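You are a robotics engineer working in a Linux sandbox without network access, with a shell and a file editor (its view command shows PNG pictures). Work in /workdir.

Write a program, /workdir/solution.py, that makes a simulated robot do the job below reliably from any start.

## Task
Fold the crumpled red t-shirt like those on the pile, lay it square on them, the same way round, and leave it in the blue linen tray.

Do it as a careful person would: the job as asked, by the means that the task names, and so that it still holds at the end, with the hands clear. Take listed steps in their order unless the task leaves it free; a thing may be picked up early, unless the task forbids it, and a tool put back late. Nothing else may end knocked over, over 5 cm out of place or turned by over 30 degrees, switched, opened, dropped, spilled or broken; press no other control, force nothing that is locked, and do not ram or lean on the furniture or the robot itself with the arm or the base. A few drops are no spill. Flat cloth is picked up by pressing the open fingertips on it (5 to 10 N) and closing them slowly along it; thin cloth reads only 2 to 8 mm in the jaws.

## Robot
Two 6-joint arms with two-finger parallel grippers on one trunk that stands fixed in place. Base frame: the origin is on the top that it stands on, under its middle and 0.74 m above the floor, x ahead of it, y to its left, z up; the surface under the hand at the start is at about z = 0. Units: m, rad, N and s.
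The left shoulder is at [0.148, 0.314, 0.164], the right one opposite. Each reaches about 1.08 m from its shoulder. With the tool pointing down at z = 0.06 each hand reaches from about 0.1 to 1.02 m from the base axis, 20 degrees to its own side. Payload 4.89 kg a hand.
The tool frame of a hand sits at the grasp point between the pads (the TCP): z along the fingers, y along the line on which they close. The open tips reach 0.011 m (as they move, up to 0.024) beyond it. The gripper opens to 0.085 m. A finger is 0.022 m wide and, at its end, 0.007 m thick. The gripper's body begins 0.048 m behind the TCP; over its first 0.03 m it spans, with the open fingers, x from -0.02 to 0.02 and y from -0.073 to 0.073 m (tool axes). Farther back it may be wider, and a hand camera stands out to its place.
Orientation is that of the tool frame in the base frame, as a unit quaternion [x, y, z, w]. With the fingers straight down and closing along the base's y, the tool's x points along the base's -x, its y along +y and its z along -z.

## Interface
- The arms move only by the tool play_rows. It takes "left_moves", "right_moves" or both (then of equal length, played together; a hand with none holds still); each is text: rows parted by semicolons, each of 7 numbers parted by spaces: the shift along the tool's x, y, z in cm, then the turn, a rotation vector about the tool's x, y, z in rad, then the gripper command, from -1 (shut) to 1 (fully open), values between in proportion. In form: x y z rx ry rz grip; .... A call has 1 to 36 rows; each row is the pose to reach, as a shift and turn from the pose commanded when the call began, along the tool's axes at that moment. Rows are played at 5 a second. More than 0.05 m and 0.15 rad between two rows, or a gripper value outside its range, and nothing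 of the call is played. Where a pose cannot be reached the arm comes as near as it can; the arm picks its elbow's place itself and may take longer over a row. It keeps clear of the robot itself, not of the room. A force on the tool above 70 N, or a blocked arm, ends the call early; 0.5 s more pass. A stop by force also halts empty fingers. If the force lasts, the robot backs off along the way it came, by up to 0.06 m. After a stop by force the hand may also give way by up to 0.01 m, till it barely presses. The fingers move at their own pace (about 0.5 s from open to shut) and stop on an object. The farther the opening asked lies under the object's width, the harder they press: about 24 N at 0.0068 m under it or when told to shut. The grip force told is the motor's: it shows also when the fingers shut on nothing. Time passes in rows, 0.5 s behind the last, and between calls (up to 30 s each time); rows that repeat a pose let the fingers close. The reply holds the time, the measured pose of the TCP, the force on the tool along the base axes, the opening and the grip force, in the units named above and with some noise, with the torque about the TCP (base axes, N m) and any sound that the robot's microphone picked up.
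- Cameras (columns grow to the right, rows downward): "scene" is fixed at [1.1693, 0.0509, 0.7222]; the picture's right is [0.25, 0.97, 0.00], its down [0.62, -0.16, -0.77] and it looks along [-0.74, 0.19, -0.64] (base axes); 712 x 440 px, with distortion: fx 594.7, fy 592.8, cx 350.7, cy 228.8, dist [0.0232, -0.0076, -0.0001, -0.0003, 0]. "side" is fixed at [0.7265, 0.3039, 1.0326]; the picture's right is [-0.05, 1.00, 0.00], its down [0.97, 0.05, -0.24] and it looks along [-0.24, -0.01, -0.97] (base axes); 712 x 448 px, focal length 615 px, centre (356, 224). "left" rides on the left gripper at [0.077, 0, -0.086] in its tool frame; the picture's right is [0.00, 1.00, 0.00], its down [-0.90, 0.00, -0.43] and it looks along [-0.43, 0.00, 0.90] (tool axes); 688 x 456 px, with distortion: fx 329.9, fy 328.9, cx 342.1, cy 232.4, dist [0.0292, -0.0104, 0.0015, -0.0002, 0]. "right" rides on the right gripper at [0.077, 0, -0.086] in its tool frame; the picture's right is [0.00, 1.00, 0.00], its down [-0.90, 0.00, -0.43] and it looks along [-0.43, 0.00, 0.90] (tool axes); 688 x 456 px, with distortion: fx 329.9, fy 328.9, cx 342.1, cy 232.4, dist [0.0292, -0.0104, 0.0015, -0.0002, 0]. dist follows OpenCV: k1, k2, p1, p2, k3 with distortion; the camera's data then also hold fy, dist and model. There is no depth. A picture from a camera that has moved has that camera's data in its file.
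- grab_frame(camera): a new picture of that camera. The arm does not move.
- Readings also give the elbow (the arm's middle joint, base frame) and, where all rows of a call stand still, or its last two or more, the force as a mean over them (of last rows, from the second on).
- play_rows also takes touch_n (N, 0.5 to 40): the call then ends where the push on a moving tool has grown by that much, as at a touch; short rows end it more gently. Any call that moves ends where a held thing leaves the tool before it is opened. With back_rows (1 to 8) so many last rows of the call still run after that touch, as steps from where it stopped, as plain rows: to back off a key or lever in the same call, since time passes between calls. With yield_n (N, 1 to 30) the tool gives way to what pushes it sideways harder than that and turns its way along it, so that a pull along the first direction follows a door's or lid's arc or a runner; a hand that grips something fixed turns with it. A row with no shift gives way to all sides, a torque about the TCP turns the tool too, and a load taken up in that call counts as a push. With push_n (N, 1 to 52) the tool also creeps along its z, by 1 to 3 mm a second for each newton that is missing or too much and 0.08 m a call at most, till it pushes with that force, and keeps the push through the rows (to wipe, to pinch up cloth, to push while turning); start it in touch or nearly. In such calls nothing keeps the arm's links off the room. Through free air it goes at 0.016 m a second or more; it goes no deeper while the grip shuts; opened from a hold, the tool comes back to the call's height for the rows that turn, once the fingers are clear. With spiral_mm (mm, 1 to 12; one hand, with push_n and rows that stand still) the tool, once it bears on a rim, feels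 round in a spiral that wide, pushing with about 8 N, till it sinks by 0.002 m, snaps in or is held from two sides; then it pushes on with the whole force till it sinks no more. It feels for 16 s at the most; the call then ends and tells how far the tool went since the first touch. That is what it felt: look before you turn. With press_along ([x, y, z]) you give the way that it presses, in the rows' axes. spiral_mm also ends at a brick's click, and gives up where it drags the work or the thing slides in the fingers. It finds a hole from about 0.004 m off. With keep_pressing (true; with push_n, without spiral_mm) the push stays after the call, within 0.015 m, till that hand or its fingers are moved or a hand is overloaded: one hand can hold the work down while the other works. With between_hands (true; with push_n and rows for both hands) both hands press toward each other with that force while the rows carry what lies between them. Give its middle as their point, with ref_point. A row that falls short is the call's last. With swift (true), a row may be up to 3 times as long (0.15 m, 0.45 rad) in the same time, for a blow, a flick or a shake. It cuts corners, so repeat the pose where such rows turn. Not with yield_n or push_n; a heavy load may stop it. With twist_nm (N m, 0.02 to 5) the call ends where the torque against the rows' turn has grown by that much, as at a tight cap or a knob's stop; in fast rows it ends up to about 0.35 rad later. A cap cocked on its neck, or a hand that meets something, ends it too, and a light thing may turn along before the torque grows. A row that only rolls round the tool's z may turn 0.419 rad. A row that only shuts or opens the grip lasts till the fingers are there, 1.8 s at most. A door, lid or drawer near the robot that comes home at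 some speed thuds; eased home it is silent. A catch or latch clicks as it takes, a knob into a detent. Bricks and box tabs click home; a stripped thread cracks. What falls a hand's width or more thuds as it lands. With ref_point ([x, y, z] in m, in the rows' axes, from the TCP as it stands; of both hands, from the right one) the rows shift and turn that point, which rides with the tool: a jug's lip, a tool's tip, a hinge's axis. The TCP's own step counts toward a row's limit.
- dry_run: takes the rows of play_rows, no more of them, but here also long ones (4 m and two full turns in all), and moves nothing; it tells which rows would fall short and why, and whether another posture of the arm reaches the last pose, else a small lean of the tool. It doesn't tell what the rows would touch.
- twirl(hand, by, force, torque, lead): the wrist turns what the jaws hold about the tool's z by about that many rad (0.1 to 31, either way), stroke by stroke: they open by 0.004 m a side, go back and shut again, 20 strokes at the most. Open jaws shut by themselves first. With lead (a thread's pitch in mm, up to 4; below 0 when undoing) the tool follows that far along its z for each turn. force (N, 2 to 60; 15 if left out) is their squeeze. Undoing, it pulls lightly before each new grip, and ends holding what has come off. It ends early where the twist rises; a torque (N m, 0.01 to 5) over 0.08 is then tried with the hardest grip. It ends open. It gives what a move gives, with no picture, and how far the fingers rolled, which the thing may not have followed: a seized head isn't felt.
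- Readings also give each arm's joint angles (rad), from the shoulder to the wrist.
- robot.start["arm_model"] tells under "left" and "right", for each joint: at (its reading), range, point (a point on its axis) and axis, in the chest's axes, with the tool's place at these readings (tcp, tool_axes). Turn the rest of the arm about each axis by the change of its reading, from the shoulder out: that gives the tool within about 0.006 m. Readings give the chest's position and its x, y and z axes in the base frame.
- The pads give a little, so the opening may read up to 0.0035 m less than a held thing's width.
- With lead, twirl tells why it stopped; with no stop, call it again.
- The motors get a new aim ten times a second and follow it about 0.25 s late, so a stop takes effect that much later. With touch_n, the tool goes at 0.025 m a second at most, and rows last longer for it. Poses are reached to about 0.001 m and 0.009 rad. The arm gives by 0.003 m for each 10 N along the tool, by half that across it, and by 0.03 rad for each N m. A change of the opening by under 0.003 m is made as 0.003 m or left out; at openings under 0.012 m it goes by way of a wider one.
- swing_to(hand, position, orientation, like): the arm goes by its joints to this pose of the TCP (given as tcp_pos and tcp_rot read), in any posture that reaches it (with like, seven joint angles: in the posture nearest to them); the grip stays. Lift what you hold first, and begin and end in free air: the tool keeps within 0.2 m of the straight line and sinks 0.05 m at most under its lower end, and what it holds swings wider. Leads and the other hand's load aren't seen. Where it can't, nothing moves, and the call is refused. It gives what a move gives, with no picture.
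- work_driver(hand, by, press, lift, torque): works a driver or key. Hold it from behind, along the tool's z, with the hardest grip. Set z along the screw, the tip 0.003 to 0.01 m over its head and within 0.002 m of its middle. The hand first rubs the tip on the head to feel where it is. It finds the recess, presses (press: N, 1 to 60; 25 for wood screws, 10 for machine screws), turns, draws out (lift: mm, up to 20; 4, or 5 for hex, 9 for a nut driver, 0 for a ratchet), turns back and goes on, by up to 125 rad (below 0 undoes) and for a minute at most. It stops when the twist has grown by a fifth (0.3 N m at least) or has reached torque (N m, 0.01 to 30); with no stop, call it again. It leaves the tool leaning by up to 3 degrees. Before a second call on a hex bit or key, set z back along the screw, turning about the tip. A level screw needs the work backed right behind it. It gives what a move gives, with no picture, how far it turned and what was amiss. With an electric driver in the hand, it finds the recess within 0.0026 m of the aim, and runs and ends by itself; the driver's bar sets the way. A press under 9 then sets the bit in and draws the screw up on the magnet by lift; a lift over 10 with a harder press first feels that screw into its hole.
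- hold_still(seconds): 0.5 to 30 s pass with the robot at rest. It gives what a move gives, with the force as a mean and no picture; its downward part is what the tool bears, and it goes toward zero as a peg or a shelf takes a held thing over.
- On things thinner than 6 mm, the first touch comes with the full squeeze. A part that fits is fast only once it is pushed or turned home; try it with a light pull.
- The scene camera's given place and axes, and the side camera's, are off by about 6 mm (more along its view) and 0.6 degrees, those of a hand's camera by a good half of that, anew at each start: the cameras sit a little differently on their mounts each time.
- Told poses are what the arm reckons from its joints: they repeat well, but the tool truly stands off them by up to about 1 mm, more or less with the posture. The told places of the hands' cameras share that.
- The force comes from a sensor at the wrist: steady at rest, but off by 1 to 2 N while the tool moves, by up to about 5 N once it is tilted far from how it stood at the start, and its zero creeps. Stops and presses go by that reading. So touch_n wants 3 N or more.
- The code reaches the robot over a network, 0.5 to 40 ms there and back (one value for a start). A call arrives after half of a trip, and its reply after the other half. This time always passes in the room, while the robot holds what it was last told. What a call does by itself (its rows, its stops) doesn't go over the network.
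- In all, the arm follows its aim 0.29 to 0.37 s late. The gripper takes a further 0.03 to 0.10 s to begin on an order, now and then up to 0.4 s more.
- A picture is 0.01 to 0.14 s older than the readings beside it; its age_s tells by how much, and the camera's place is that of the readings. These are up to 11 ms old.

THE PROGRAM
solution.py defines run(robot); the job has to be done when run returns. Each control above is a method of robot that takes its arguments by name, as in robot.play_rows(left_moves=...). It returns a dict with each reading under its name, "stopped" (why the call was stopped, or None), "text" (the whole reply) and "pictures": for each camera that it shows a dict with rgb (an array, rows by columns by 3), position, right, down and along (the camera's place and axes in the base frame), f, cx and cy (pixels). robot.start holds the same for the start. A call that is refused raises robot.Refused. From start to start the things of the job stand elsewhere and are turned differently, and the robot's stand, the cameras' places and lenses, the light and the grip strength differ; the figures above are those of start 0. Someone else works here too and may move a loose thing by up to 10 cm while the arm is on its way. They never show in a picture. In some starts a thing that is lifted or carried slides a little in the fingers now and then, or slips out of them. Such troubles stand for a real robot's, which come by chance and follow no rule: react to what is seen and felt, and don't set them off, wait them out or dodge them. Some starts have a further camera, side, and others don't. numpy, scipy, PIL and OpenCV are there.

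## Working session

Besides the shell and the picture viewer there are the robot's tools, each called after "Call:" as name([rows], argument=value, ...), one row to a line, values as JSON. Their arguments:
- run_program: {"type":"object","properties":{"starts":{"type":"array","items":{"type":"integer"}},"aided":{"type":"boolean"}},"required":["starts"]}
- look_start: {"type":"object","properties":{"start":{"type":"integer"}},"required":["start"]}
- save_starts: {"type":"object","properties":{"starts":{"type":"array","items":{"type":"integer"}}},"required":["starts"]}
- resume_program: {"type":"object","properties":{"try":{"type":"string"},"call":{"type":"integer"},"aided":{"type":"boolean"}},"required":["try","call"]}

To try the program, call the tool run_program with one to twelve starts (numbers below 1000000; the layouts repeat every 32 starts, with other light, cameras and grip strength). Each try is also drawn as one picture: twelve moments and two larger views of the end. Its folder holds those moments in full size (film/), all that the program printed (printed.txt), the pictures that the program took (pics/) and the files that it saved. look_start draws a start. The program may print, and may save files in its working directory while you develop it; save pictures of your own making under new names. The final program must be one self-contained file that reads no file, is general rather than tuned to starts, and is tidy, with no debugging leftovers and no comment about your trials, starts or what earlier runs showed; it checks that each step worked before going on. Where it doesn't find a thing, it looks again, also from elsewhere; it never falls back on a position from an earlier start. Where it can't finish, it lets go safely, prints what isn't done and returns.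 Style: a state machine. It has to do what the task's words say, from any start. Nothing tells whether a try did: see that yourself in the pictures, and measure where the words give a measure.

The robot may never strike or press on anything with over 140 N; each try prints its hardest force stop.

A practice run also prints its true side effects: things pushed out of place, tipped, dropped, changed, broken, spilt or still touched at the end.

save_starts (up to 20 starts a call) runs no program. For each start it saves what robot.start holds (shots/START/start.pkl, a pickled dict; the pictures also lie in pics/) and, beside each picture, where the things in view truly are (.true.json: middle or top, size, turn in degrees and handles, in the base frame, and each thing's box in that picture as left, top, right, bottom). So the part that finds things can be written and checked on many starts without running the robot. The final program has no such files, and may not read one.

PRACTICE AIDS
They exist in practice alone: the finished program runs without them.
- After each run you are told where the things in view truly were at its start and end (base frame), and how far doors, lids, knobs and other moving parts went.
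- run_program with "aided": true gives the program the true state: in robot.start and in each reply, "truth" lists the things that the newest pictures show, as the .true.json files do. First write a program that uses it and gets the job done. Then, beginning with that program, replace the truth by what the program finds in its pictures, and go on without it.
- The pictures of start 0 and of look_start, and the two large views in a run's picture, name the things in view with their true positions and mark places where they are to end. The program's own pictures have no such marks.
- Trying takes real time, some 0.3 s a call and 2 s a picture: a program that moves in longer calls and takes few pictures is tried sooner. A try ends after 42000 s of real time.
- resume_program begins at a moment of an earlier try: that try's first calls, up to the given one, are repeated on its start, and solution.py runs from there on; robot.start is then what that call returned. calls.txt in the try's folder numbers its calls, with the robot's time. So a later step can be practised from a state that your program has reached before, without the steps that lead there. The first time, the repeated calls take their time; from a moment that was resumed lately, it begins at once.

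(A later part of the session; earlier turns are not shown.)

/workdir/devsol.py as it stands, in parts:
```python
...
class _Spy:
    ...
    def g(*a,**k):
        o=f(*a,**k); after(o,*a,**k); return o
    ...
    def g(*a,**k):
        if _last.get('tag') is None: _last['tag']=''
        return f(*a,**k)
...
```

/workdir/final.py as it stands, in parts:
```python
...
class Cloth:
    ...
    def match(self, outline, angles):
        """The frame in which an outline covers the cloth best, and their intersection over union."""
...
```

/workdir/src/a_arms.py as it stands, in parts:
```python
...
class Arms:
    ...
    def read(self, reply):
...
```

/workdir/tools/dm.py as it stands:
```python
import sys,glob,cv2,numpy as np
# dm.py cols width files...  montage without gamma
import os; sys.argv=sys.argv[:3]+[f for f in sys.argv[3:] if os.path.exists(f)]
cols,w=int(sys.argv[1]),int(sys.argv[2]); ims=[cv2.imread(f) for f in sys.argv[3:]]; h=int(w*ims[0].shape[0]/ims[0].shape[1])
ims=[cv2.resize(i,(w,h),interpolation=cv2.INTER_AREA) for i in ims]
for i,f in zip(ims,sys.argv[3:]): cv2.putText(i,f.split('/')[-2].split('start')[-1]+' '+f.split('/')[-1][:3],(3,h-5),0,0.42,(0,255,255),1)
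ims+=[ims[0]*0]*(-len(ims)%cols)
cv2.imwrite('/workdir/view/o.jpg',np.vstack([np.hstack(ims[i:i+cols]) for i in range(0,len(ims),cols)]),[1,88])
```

View /workdir/view/p.jpg

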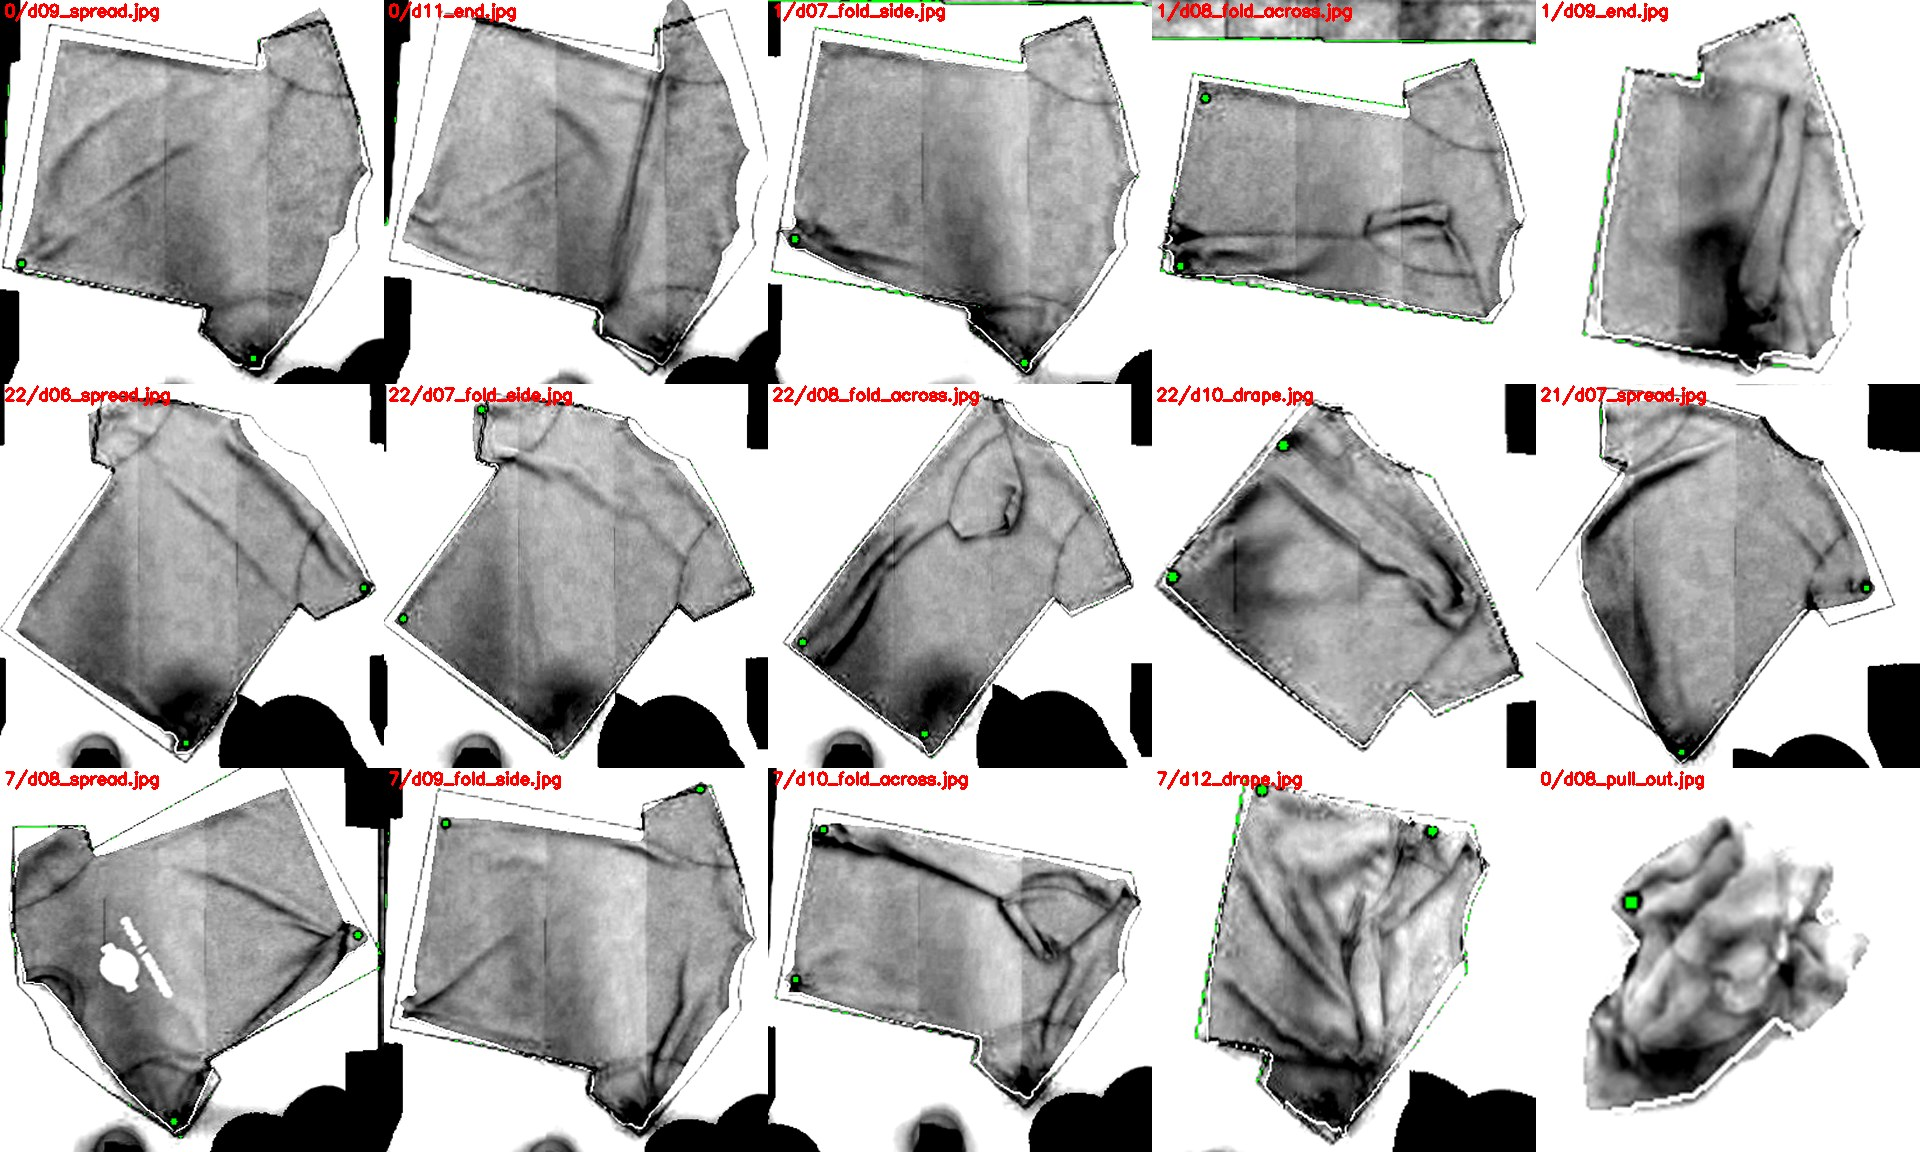

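View /workdir/view/o.jpg

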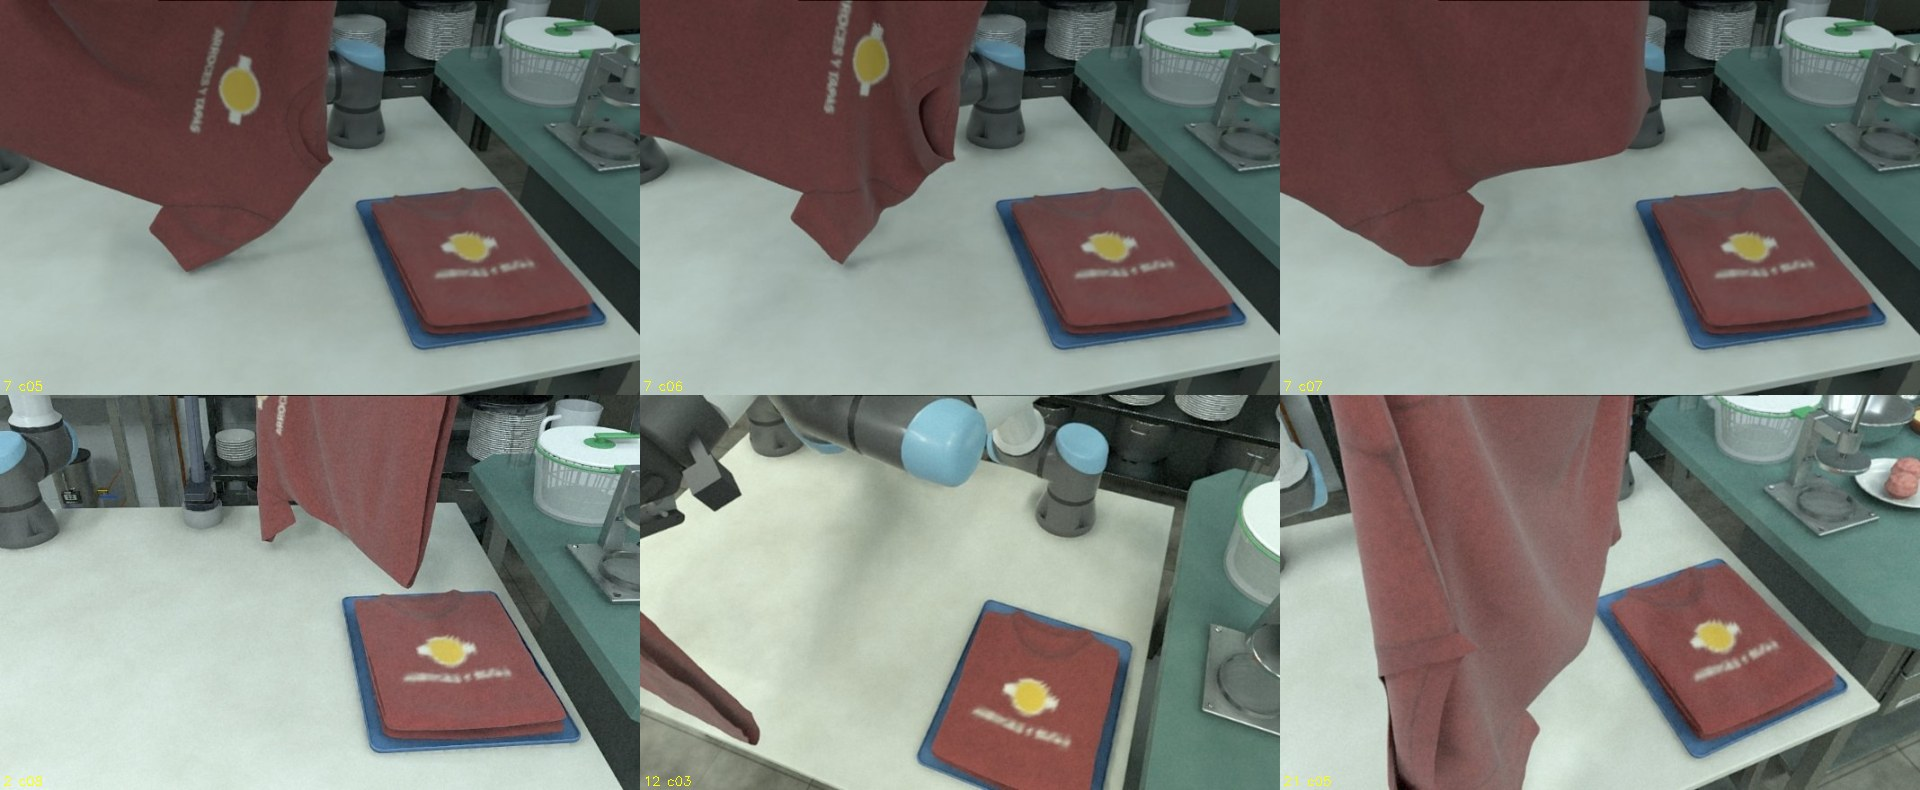

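```bash
cd /workdir; python3 - <<'E'
import re,glob
for d in sorted(glob.glob('runs/00[89]_start*')):
    L=open(d+'/log.txt').read().split('\n'); st=''; prev=None
    for l in L:
        if 'STATE' in l: st=l.split()[-1]
        m=re.match(r' *(\d+)s t= *([\d.]+) #(\d+) +play (\S*) *\| \[(.*?)\] F\[(.*?)\] g([\d.]+) \| \[(.*?)\] F\[(.*?)\] g([\d.]+)',l)
        if m:
            cur=m.groups()
            if 'push_n' in cur[3]:
                z=lambda s:s.split(',')[-1].strip()
                print(d[-10:],st[:8].ljust(8),'dt %.1f'%(float(cur[1])-float(prev[1])),'real',int(cur[0])-int(prev[0]),'| pre z',z(prev[4]),z(prev[7]),'F',z(prev[5]),z(prev[8]),'| z',z(cur[4]),z(cur[7]),'g',cur[6],cur[9])
            prev=cur
E
grep -n "def pinch" -A10 src_v1/a_arms.py; grep -n "def spread" -A45 src_v1/c_job.py | head -120; grep -n "def flat_layout" -A14 src_v1/c_job.py
```

```text
008_start0 pull_out dt 3.4 real 116 | pre z 0.025 0.445 F 1.6 0.3 | z 0.027 0.445 g 0.0046 0.0851
008_start0 take_far dt 3.4 real 121 | pre z 0.29 0.028 F 0.0 3.6 | z 0.29 0.028 g 0.0038 0.0049
008_start0 pull_out dt 2.0 real 56 | pre z 0.025 0.446 F 0.7 0.0 | z 0.026 0.446 g 0.0038 0.0851
008_start0 take_far dt 6.5 real 263 | pre z 0.292 0.025 F 0.0 0.9 | z 0.292 0.026 g 0.0035 0.0073
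008_start0 spread   dt 6.4 real 256 | pre z 0.024 0.026 F 7.5 0.9 | z 0.026 0.026 g 0.0049 0.0053
008_start0 spread   dt 1.0 real 50 | pre z 0.026 0.026 F 10.3 9.0 | z 0.026 0.026 g 0.0427 0.0423
008_start0 spread   dt 6.4 real 387 | pre z 0.026 0.026 F 7.7 21.2 | z 0.028 0.028 g 0.0053 0.0038
008_start1 pull_out dt 6.3 real 231 | pre z 0.027 0.445 F 6.0 0.2 | z 0.029 0.445 g 0.0068 0.0851
008_start1 take_far dt 6.4 real 243 | pre z 0.29 0.025 F -0.8 1.8 | z 0.29 0.026 g 0.004 0.0043
008_start1 take_far dt 6.4 real 254 | pre z 0.025 0.293 F 1.4 0.0 | z 0.026 0.293 g 0.0043 0.0043
008_start1 spread   dt 6.3 real 284 | pre z 0.027 0.027 F 14.3 0.9 | z 0.029 0.027 g 0.0029 0.0043
008_start1 fold_sid dt 6.3 real 361 | pre z 0.026 0.026 F 3.5 8.4 | z 0.028 0.029 g 0.0065 0.0049
008_start1 fold_acr dt 2.9 real 177 | pre z 0.025 0.026 F 2.6 0.6 | z 0.027 0.027 g 0.0029 0.0036
08_start22 pull_out dt 6.3 real 210 | pre z 0.025 0.446 F 1.4 -0.4 | z 0.026 0.446 g 0.0065 0.0852
08_start22 take_far dt 3.0 real 106 | pre z 0.289 0.026 F -1.2 3.1 | z 0.289 0.028 g 0.0041 0.0041
08_start22 spread   dt 6.3 real 270 | pre z 0.025 0.025 F 1.7 0.4 | z 0.026 0.027 g 0.0041 0.0041
08_start22 spread   dt 2.9 real 118 | pre z 0.025 0.026 F 6.3 8.9 | z 0.027 0.028 g 0.0044 0.0036
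08_start22 fold_sid dt 6.3 real 319 | pre z 0.025 0.026 F 1.1 0.9 | z 0.026 0.027 g 0.0036 0.0053
08_start22 fold_acr dt 6.3 real 347 | pre z 0.026 0.026 F 4.8 5.4 | z 0.028 0.028 g 0.0077 0.0036
08_start22 drape    dt 2.1 real 170 | pre z 0.032 0.031 F 1.4 3.2 | z 0.03 0.033 g 0.0044 0.0044
008_start7 pull_out dt 6.3 real 227 | pre z 0.026 0.446 F 3.1 -0.1 | z 0.027 0.446 g 0.0056 0.0852
008_start7 take_far dt 6.3 real 240 | pre z 0.29 0.027 F -0.1 6.8 | z 0.29 0.03 g 0.0048 0.008
008_start7 pull_out dt 2.3 real 110 | pre z 0.029 0.444 F 6.9 0.5 | z 0.03 0.444 g 0.006 0.0836
008_start7 take_far dt 2.4 real 108 | pre z 0.29 0.024 F -0.1 0.9 | z 0.29 0.026 g 0.0056 0.0048
008_start7 spread   dt 6.3 real 307 | pre z 0.025 0.025 F 3.1 12.0 | z 0.027 0.028 g 0.0041 0.0044
008_start7 spread   dt 6.4 real 387 | pre z 0.028 0.026 F 15.6 11.4 | z 0.032 0.028 g 0.0071 0.006
008_start7 fold_sid dt 6.4 real 255 | pre z 0.025 0.026 F 4.2 0.7 | z 0.027 0.026 g 0.0053 0.0036
008_start7 fold_acr dt 6.3 real 297 | pre z 0.028 0.025 F 9.6 3.4 | z 0.03 0.027 g 0.0071 0.0068
008_start7 drape    dt 1.9 real 88 | pre z 0.032 0.03 F 4.1 0.3 | z 0.033 0.028 g 0.0036 0.0036
09_start12 pull_out dt 6.3 real 236 | pre z 0.027 0.444 F 3.5 -1.1 | z 0.028 0.444 g 0.0063 0.0853
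09_start12 take_far dt 6.3 real 234 | pre z 0.291 0.025 F -1.0 1.6 | z 0.291 0.026 g 0.0048 0.0053
09_start12 spread   dt 6.3 real 262 | pre z 0.026 0.026 F 8.7 1.6 | z 0.029 0.028 g 0.0036 0.004
09_start12 fold_hem dt 6.2 real 254 | pre z 0.026 0.026 F 5.2 3.1 | z 0.029 0.028 g 0.0071 0.004
009_start2 pull_out dt 2.5 real 92 | pre z 0.028 0.444 F 0.5 0.0 | z 0.028 0.444 g 0.0052 0.0852
009_start2 take_far dt 2.9 real 95 | pre z 0.292 0.026 F 0.3 0.7 | z 0.292 0.026 g 0.0044 0.0032
009_start2 take_far dt 3.3 real 192 | pre z 0.025 0.293 F 1.3 -0.4 | z 0.027 0.293 g 0.0036 0.0032
009_start2 spread   dt 2.2 real 82 | pre z 0.026 0.026 F -0.6 2.7 | z 0.024 0.028 g 0.0036 0.0032
009_start2 pull_out dt 2.7 real 119 | pre z 0.025 0.448 F 2.8 0.2 | z 0.027 0.448 g 0.0048 0.0852
009_start2 take_far dt 6.3 real 239 | pre z 0.292 0.027 F 0.3 5.6 | z 0.292 0.029 g 0.0044 0.006
009_start2 spread   dt 2.4 real 154 | pre z 0.026 0.027 F 1.5 0.7 | z 0.028 0.026 g 0.0024 0.0032
009_start2 fold_hem dt 6.4 real 194 | pre z 0.025 0.026 F 0.9 3.7 | z 0.026 0.028 g 0.004 0.006
09_start21 pull_out dt 6.3 real 213 | pre z 0.028 0.444 F 2.2 1.4 | z 0.029 0.445 g 0.0064 0.0852
09_start21 take_far dt 2.7 real 98 | pre z 0.29 0.026 F -0.6 1.9 | z 0.29 0.027 g 0.004 0.004
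09_start21 take_far dt 6.3 real 326 | pre z 0.026 0.294 F 4.6 -0.3 | z 0.028 0.294 g 0.0076 0.0036
09_start21 spread   dt 6.2 real 254 | pre z 0.026 0.028 F 0.0 15.5 | z 0.026 0.03 g 0.0032 0.0064
09_start21 spread   dt 2.1 real 84 | pre z 0.025 0.026 F 2.0 6.0 | z 0.026 0.028 g 0.0032 0.0052
09_start21 fold_hem dt 6.3 real 218 | pre z 0.027 0.026 F 10.5 13.1 | z 0.03 0.028 g 0.006 0.0056
009_start3 pull_out dt 2.3 real 94 | pre z 0.027 0.444 F 2.7 0.4 | z 0.029 0.444 g 0.0053 0.0853
009_start3 take_far dt 2.6 real 80 | pre z 0.291 0.027 F -0.6 2.9 | z 0.291 0.028 g 0.0048 0.0036
009_start3 take_far dt 1.8 real 103 | pre z 0.026 0.292 F 0.5 0.2 | z 0.026 0.292 g 0.0027 0.0036
009_start3 spread   dt 6.4 real 285 | pre z 0.027 0.026 F 7.5 2.4 | z 0.029 0.028 g 0.0067 0.0032
009_start3 spread   dt 6.4 real 243 | pre z 0.026 0.026 F -0.2 6.6 | z 0.026 0.028 g 0.0036 0.0048
009_start3 fold_hem dt 6.4 real 213 | pre z 0.027 0.027 F 4.6 6.5 | z 0.029 0.029 g 0.0067 0.0053
009_start3 drape    dt 6.4 real 259 | pre z 0.032 0.033 F 2.2 8.3 | z 0.033 0.032 g 0.0032 0.0027
403:    def pinch(self, hands):
404-        """Presses the open fingertips on the cloth and closes them."""
405-        grip = self.pose[hands[0]][GRIP]
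406-        self.play(self.still(hands, [grip] * 3 + [SHUT]), push_n=7)
407-        caught = {hand for hand in hands if self.gap(hand) > 0.0014}
408-        self.holding |= caught
409-        if len(caught) < len(hands):
410-            raise Trouble("a pinch caught no cloth")
411-
412-    def release(self, hands=HANDS, rise=0.11):
413-        """Opens the fingers and raises them clear."""
575:    def spread(self):
576-        """Takes the shirt by the hem or by one side and draws it flat, on its face where it can be folded."""
577-        cloth, arms = self.cloth, self.arms
578-        places = {name: p for name, p in self.corners.items() if p is not None and self.room.free(p) > 0.008}
579-        options = []
580-        for names, mirror in itertools.product(itertools.permutations(places, 2), (1, -1)):
581-            (kind, side), (other_kind, other_side) = names
582-            hold = "side" if side == other_side else "hem" if kind == other_kind == "hem" else None
583-            points = dict(zip(HANDS, (places[name] for name in names)))
584-            cost = effort(**points) + 3 * self.holds[-2:].count(hold)
585-            if hold and cost < np.inf:
586-                layout = flat_layout({hand: (kind, side * mirror) for hand, (kind, side) in zip(HANDS, names)})
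587-                found = placements(layout, self.room, self.folding_goal) if cloth.face_up == (mirror < 0) else []
588-                found = found or [(c + 10, f) for c, f in placements(layout, self.room, self.open_goal)]
589-                options += [(cost + c + 0.1 * rank, hold, points, layout, found)
590-                            for rank, (c, _) in enumerate(found[:1])]
591-        for _, hold, points, layout, found in sorted(options, key=lambda option: option[0]):
592-            span = length(layout.ends["left"] - layout.ends["right"])
593-            hanging = spaced(HANG_PLACE, PI / 2, min(span, length(points["left"] - points["right"])) - 0.02, 0)
594-            hang = swing(points, hanging, [(0.3, 0.3), (1, layout.depth + 0.1)])
595-            for _, frame in found[:12:3]:
596-                try:
597-                    approach, hang, _ = arms.plan(descent(points), hang, lay_steps(hanging, layout, frame),
598-                                                  twists=(0, -0.7, 0.7, PI / 2))[1]
599-                except NoWay:
600-                    continue
601-                arms.follow(approach)
602-                arms.pinch(HANDS)
603-                arms.follow(hang)
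604-                self.holds.append(hold)
605-                taut = self.stretch(span + 0.06)
606-                if taut < span:
607-                    middle = sum(layout.ends.values()) / 2
608-                    layout = layout._replace(ends={hand: middle + (end - middle) * (taut - 0.01) / span
609-                                                   for hand, end in layout.ends.items()})
610-                self.lay([(cost, layout, frame) for cost, frame in found])
611-                return self.assess
612-        return self.pull_out
613-
614-    def fold_side(self):
615-        """Folds one sleeve and side in over the back."""
616-        self.pinch_and_carry(*self.plan_side_fold(self.side))
617-        return self.fold_across
618-
619-    def fold_across(self):
620-        """Brings the hem up to the shoulders."""
144:def flat_layout(corners):
145-    """The layout of a shirt that is held by both corners of its hem, or by those of one side."""
146-    (_, side), (_, other) = corners.values()
147-    way, depth = (side * PI / 2, 0.55) if side == other else (PI, 0.65)
148-    return Layout({hand: grasp_place(corner) for hand, corner in corners.items()}, way, depth, COVER)
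149-
150-
151-def rough_layouts(span):
152-    """The layouts of a shirt that is held by any two points."""
153-    depth = np.interp(span, [0.5, 0.72], [0.62, 0.47])
154-    cover = cover_points(np.array([[0, span / 2], [0, -span / 2], [-depth, -0.17], [-depth, 0.17]]))
155-    return [Layout({"left": np.array([0, y]), "right": np.array([0, -y])}, 0.0, depth, cover)
156-            for y in (span / 2, -span / 2)]
157-
158-
```

```bash
cd /workdir; sed -n 1,14p runs/009_start3/calls.txt | cut -c1-420; grep -n "push_n" runs/009_start3/calls.txt | cut -c1-500 | head -4; grep -n "push_n" runs/008_start7/calls.txt | cut -c1-500 | tail -3; cat runs/009_start3/printed.txt | head -20
```

```text
1 2.1 s play_rows
2 2.1 s grab_frame
3 2.2 s grab_frame
4 4.5 s play_rows
5 4.5 s grab_frame
6 7.5 s play_rows
7 7.5 s grab_frame
8 7.5 s grab_frame
9 11.0 s play_rows
10 13.3 s play_rows
11 15.1 s play_rows
12 15.1 s grab_frame
13 22.4 s play_rows
14 22.4 s grab_frame
```

```bash
cd /workdir; rm -f view/o.jpg; R=runs/009_start; ls ${R}2/d* ${R}21/d* ${R}12/d* | tr '\n' ' '; python3 tools/dm.py 4 480 ${R}3/d06_spread.jpg ${R}3/c048_spread.jpg ${R}3/c050_spread.jpg ${R}3/d07_spread.jpg ${R}2/d06_spread.jpg ${R}2/c048_spread.jpg ${R}2/c050_spread.jpg ${R}2/d07_*.jpg ${R}21/d06_spread.jpg ${R}21/c048_spread.jpg ${R}21/c050_spread.jpg ${R}21/d07_spread.jpg ${R}2/d09*.jpg ${R}2/c082_spread.jpg ${R}2/c084_spread.jpg ${R}2/d10*.jpg
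```

```text
runs/009_start12/d01_pile.jpg runs/009_start12/d02_table.jpg runs/009_start12/d03_pull_out.jpg runs/009_start12/d04_take_far_end.jpg runs/009_start12/d05_spread.jpg runs/009_start12/d06_fold_hem.jpg runs/009_start12/d07_end.jpg runs/009_start2/d01_pile.jpg runs/009_start2/d02_table.jpg runs/009_start2/d03_pull_out.jpg runs/009_start2/d04_take_far_end.jpg runs/009_start2/d05_take_far_end.jpg runs/009_start2/d06_spread.jpg runs/009_start2/d07_pull_out.jpg runs/009_start2/d08_take_far_end.jpg runs/009_start2/d09_spread.jpg runs/009_start2/d10_fold_hem.jpg runs/009_start2/d11_end.jpg runs/009_start21/d01_pile.jpg runs/009_start21/d02_table.jpg runs/009_start21/d03_pull_out.jpg runs/009_start21/d04_take_far_end.jpg runs/009_start21/d05_take_far_end.jpg runs/009_start21/d06_spread.jpg runs/009_start21/d07_spread.jpg runs/009_start21/d08_fold_hem.jpg runs/009_start21/d09_pile.jpg runs/009_start21/d10_end.jpg 
```

View /workdir/view/o.jpg

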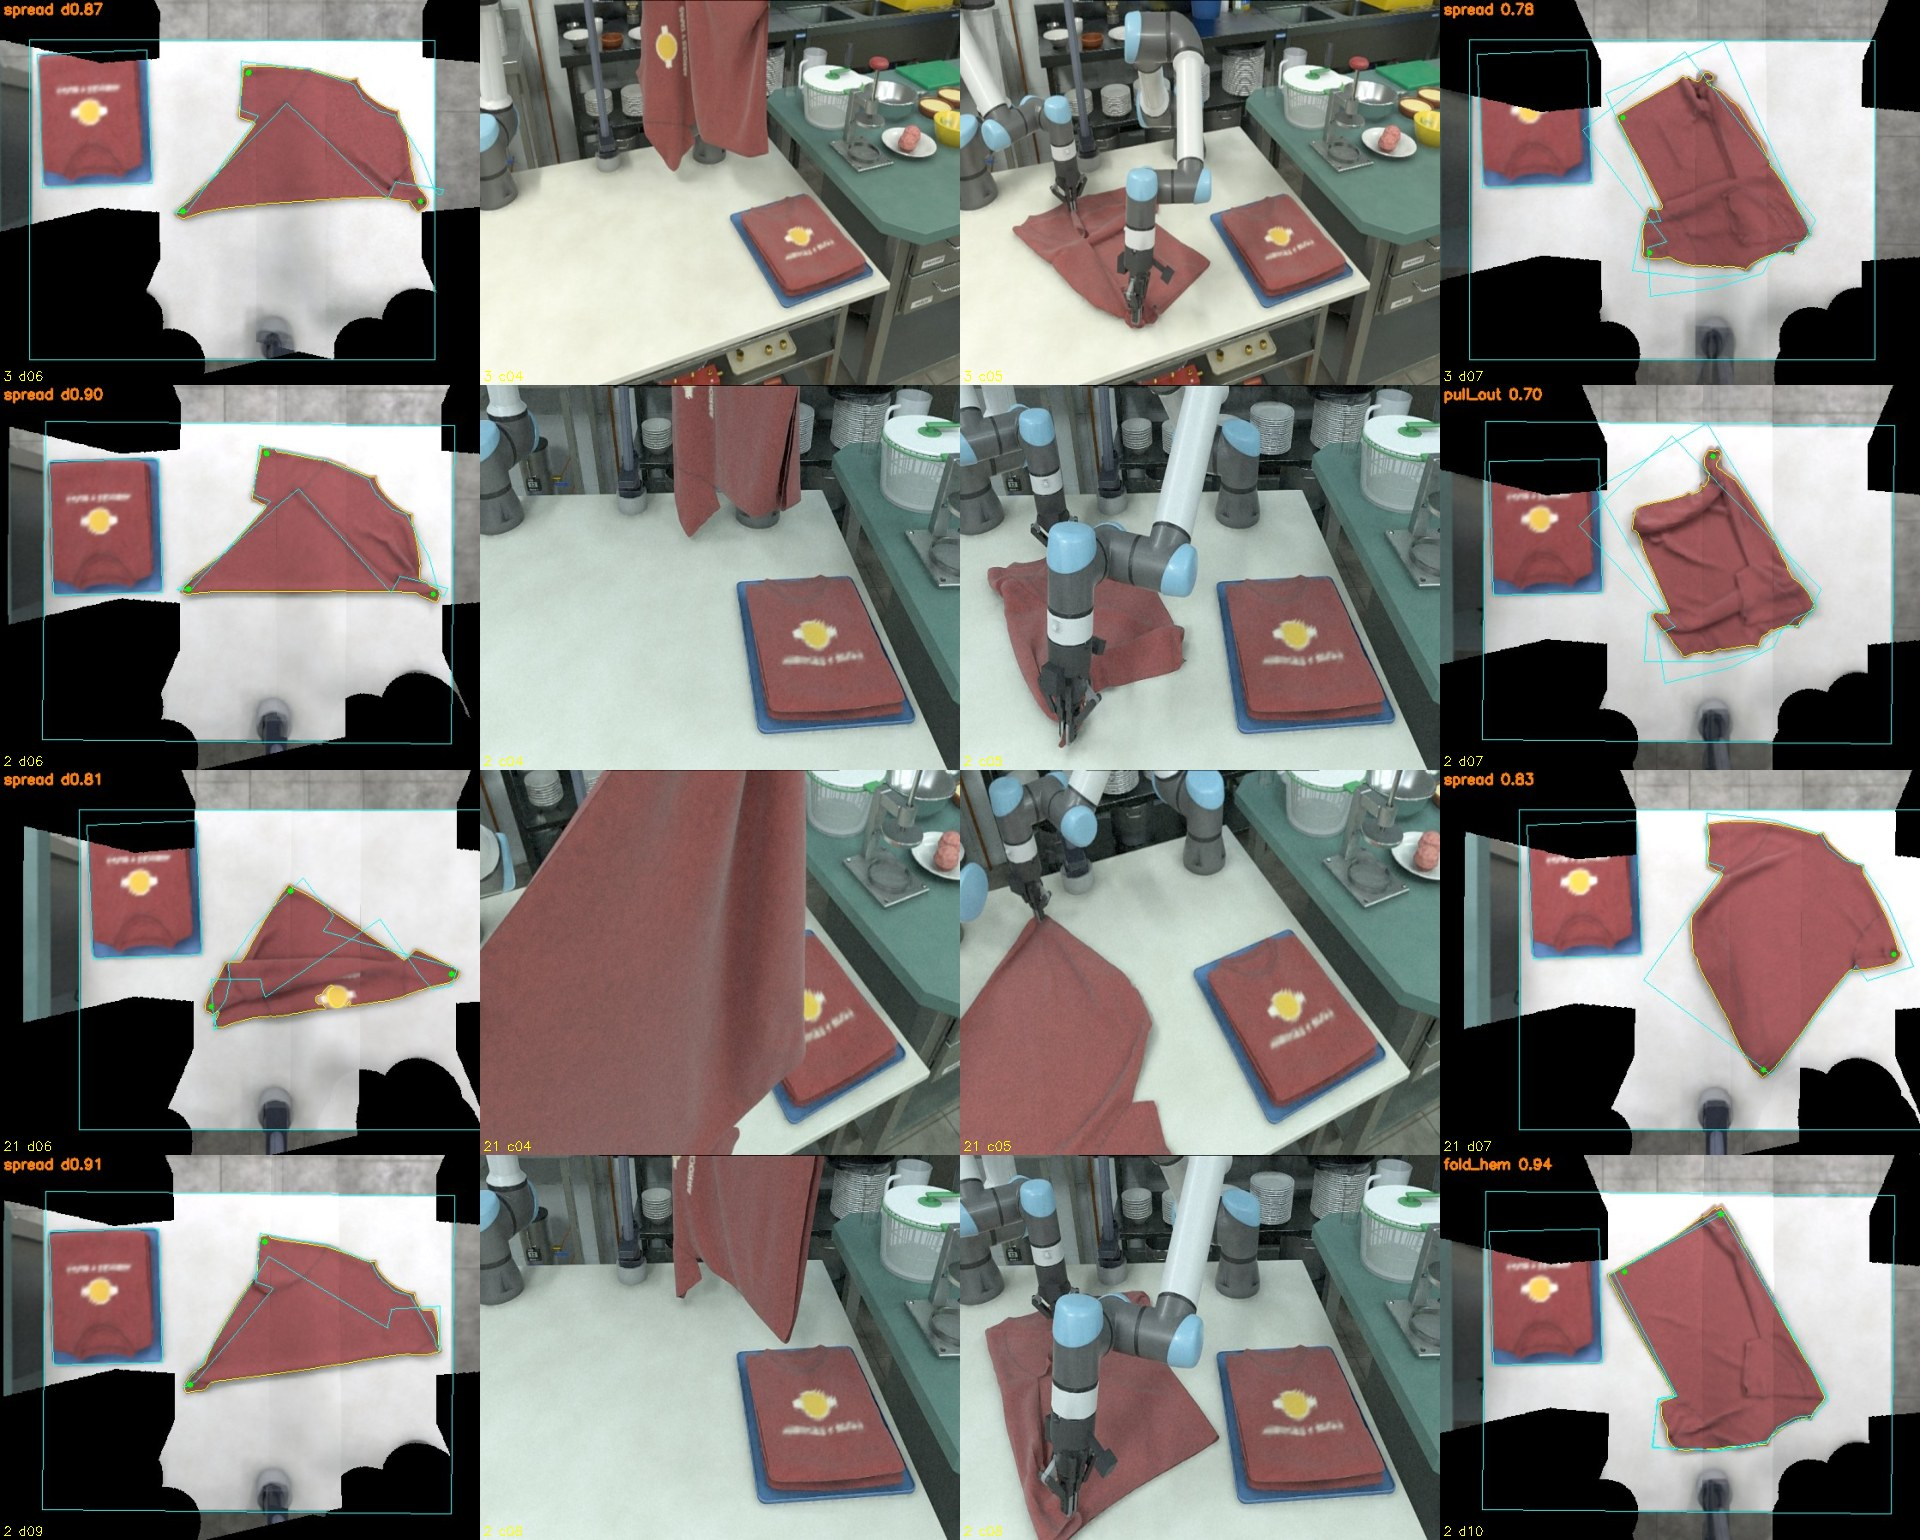

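```bash
cd /workdir; rm -f view/o.jpg; ls runs/009_start12/film runs/009_start2/film runs/009_start21/film | tr '\n' ' '; cat tools/replay.py; python3 tools/dm.py 3 640 runs/009_start12/film/09* runs/009_start12/film/10* runs/009_start12/film/11* runs/009_start2/film/10* runs/009_start2/film/11* runs/009_start21/film/10*
```

```text
runs/009_start12/film: 00_0s.png 01_19s.png 02_26s.png 03_39s.png 04_51s.png 05_67s.png 06_79s.png 07_85s.png 08_102s.png 09_123s.png 10_138s.png 11_156s.png  runs/009_start2/film: 00_0s.png 01_22s.png 02_34s.png 03_45s.png 04_60s.png 05_81s.png 06_97s.png 07_117s.png 08_134s.png 09_165s.png 10_191s.png 11_222s.png  runs/009_start21/film: 00_0s.png 01_18s.png 02_27s.png 03_37s.png 04_46s.png 05_59s.png 06_72s.png 07_96s.png 08_112s.png 09_125s.png 10_143s.png 11_160s.png import sys,pickle,numpy as np,math
from scipy.spatial.transform import Rotation as R
sys.path.insert(0,'/workdir/tools'); from rooms import load
np.set_printoptions(precision=3,suppress=True,linewidth=200)
H=('left','right')
class Stub:
    class Refused(Exception): pass
    def __init__(s,g,S,st,taut):
        s.g=g; s.taut=taut; s.start=pickle.load(open(f'/workdir/shots/{st%32}/start.pkl','rb')); s.calls=[]
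        s.R={h:g['attitude'](S['pose'][h][None])[0] for h in H}; s.p={h:S['at'][3*k:3*k+3] for k,h in enumerate(H)}; s.gr={h:S['pose'][h][6] for h in H}; s.start.update(s.reply())
    def reply(s,stop=None):
        o=dict(stopped=stop,text='')
        for h in H: o[h+'_tcp_pos']=s.p[h].tolist(); o[h+'_tcp_rot']=s.R[h].as_quat().tolist(); o[h+'_finger_gap']=max(0.003,(s.gr[h]+1)*0.0425); o[h+'_force']=[0,0,0]
        return o
    def play_rows(s,**k):
        P={};Q={}
        for h in H:
            if h+'_moves' in k:
                r=np.array([[float(x) for x in l.split()] for l in k[h+'_moves'].split(';')]); P[h]=s.p[h]+s.R[h].apply(r[:,:3]/100); Q[h]=s.R[h]*R.from_rotvec(r[:,3:6]); s.gr[h]=r[-1,6]
        n=-1; stop=None
        if 'touch_n' in k and len(P)==2:
            d=np.linalg.norm(P['left']-P['right'],axis=1)
            if d.max()>s.taut: n=int(np.argmax(d>s.taut)); stop='touch'
        s.calls.append((P,Q,k))
        for h in P: s.p[h]=P[h][n]; s.R[h]=Q[h][n]
        return s.reply(stop)
def restore(g,f,st,taut=9):
    S=pickle.load(open(f,'rb')); r=Stub(g,S,st,taut); job=g['Job'](r)
    F=lambda v:g['Frame'](*v[1:]) if isinstance(v,tuple) and v[:1]==('F',) else v
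    job.__dict__.update({k:F(v) for k,v in S['job'].items()}); job.room.__dict__.update({k:F(v) for k,v in S['room'].items()})
    job.arms.pose=S['pose']; job.arms.holding=S['holding']; job.arms.read(r.start)
    if S['cloth']: job.cloth=g['Cloth'].__new__(g['Cloth']); job.cloth.__dict__.update(S['cloth']); job.cloth.evidence=1.0*job.cloth.mask-job.cloth.clear
    return job,r,S
if __name__=='__main__':
    g=load(); ns={}; exec(open('/workdir/exp/base.py').read(),ns)
    job,r,S=restore(g,sys.argv[1],int(sys.argv[2]),float(sys.argv[3])); getattr(job,S['state'])()
    P,Q,k=r.calls[int(sys.argv[4])]; print([a for a in k if 'moves' not in a])
    for i in range(len(P['left'])):
        t={h:P[h][i]+Q[h][i].apply([0,0,0.022]) for h in H}; q={h:ns['arm'](h,P[h][i],Q[h][i])[2] for h in H}
        print(i+1,P['left'][i],P['right'][i],f"{np.linalg.norm(t['left']-t['right']):.3f}",' | '.join(' '.join(f'{v:5.2f}' for v in q[h].values()) for h in H))
    print(list(q['left']))
```

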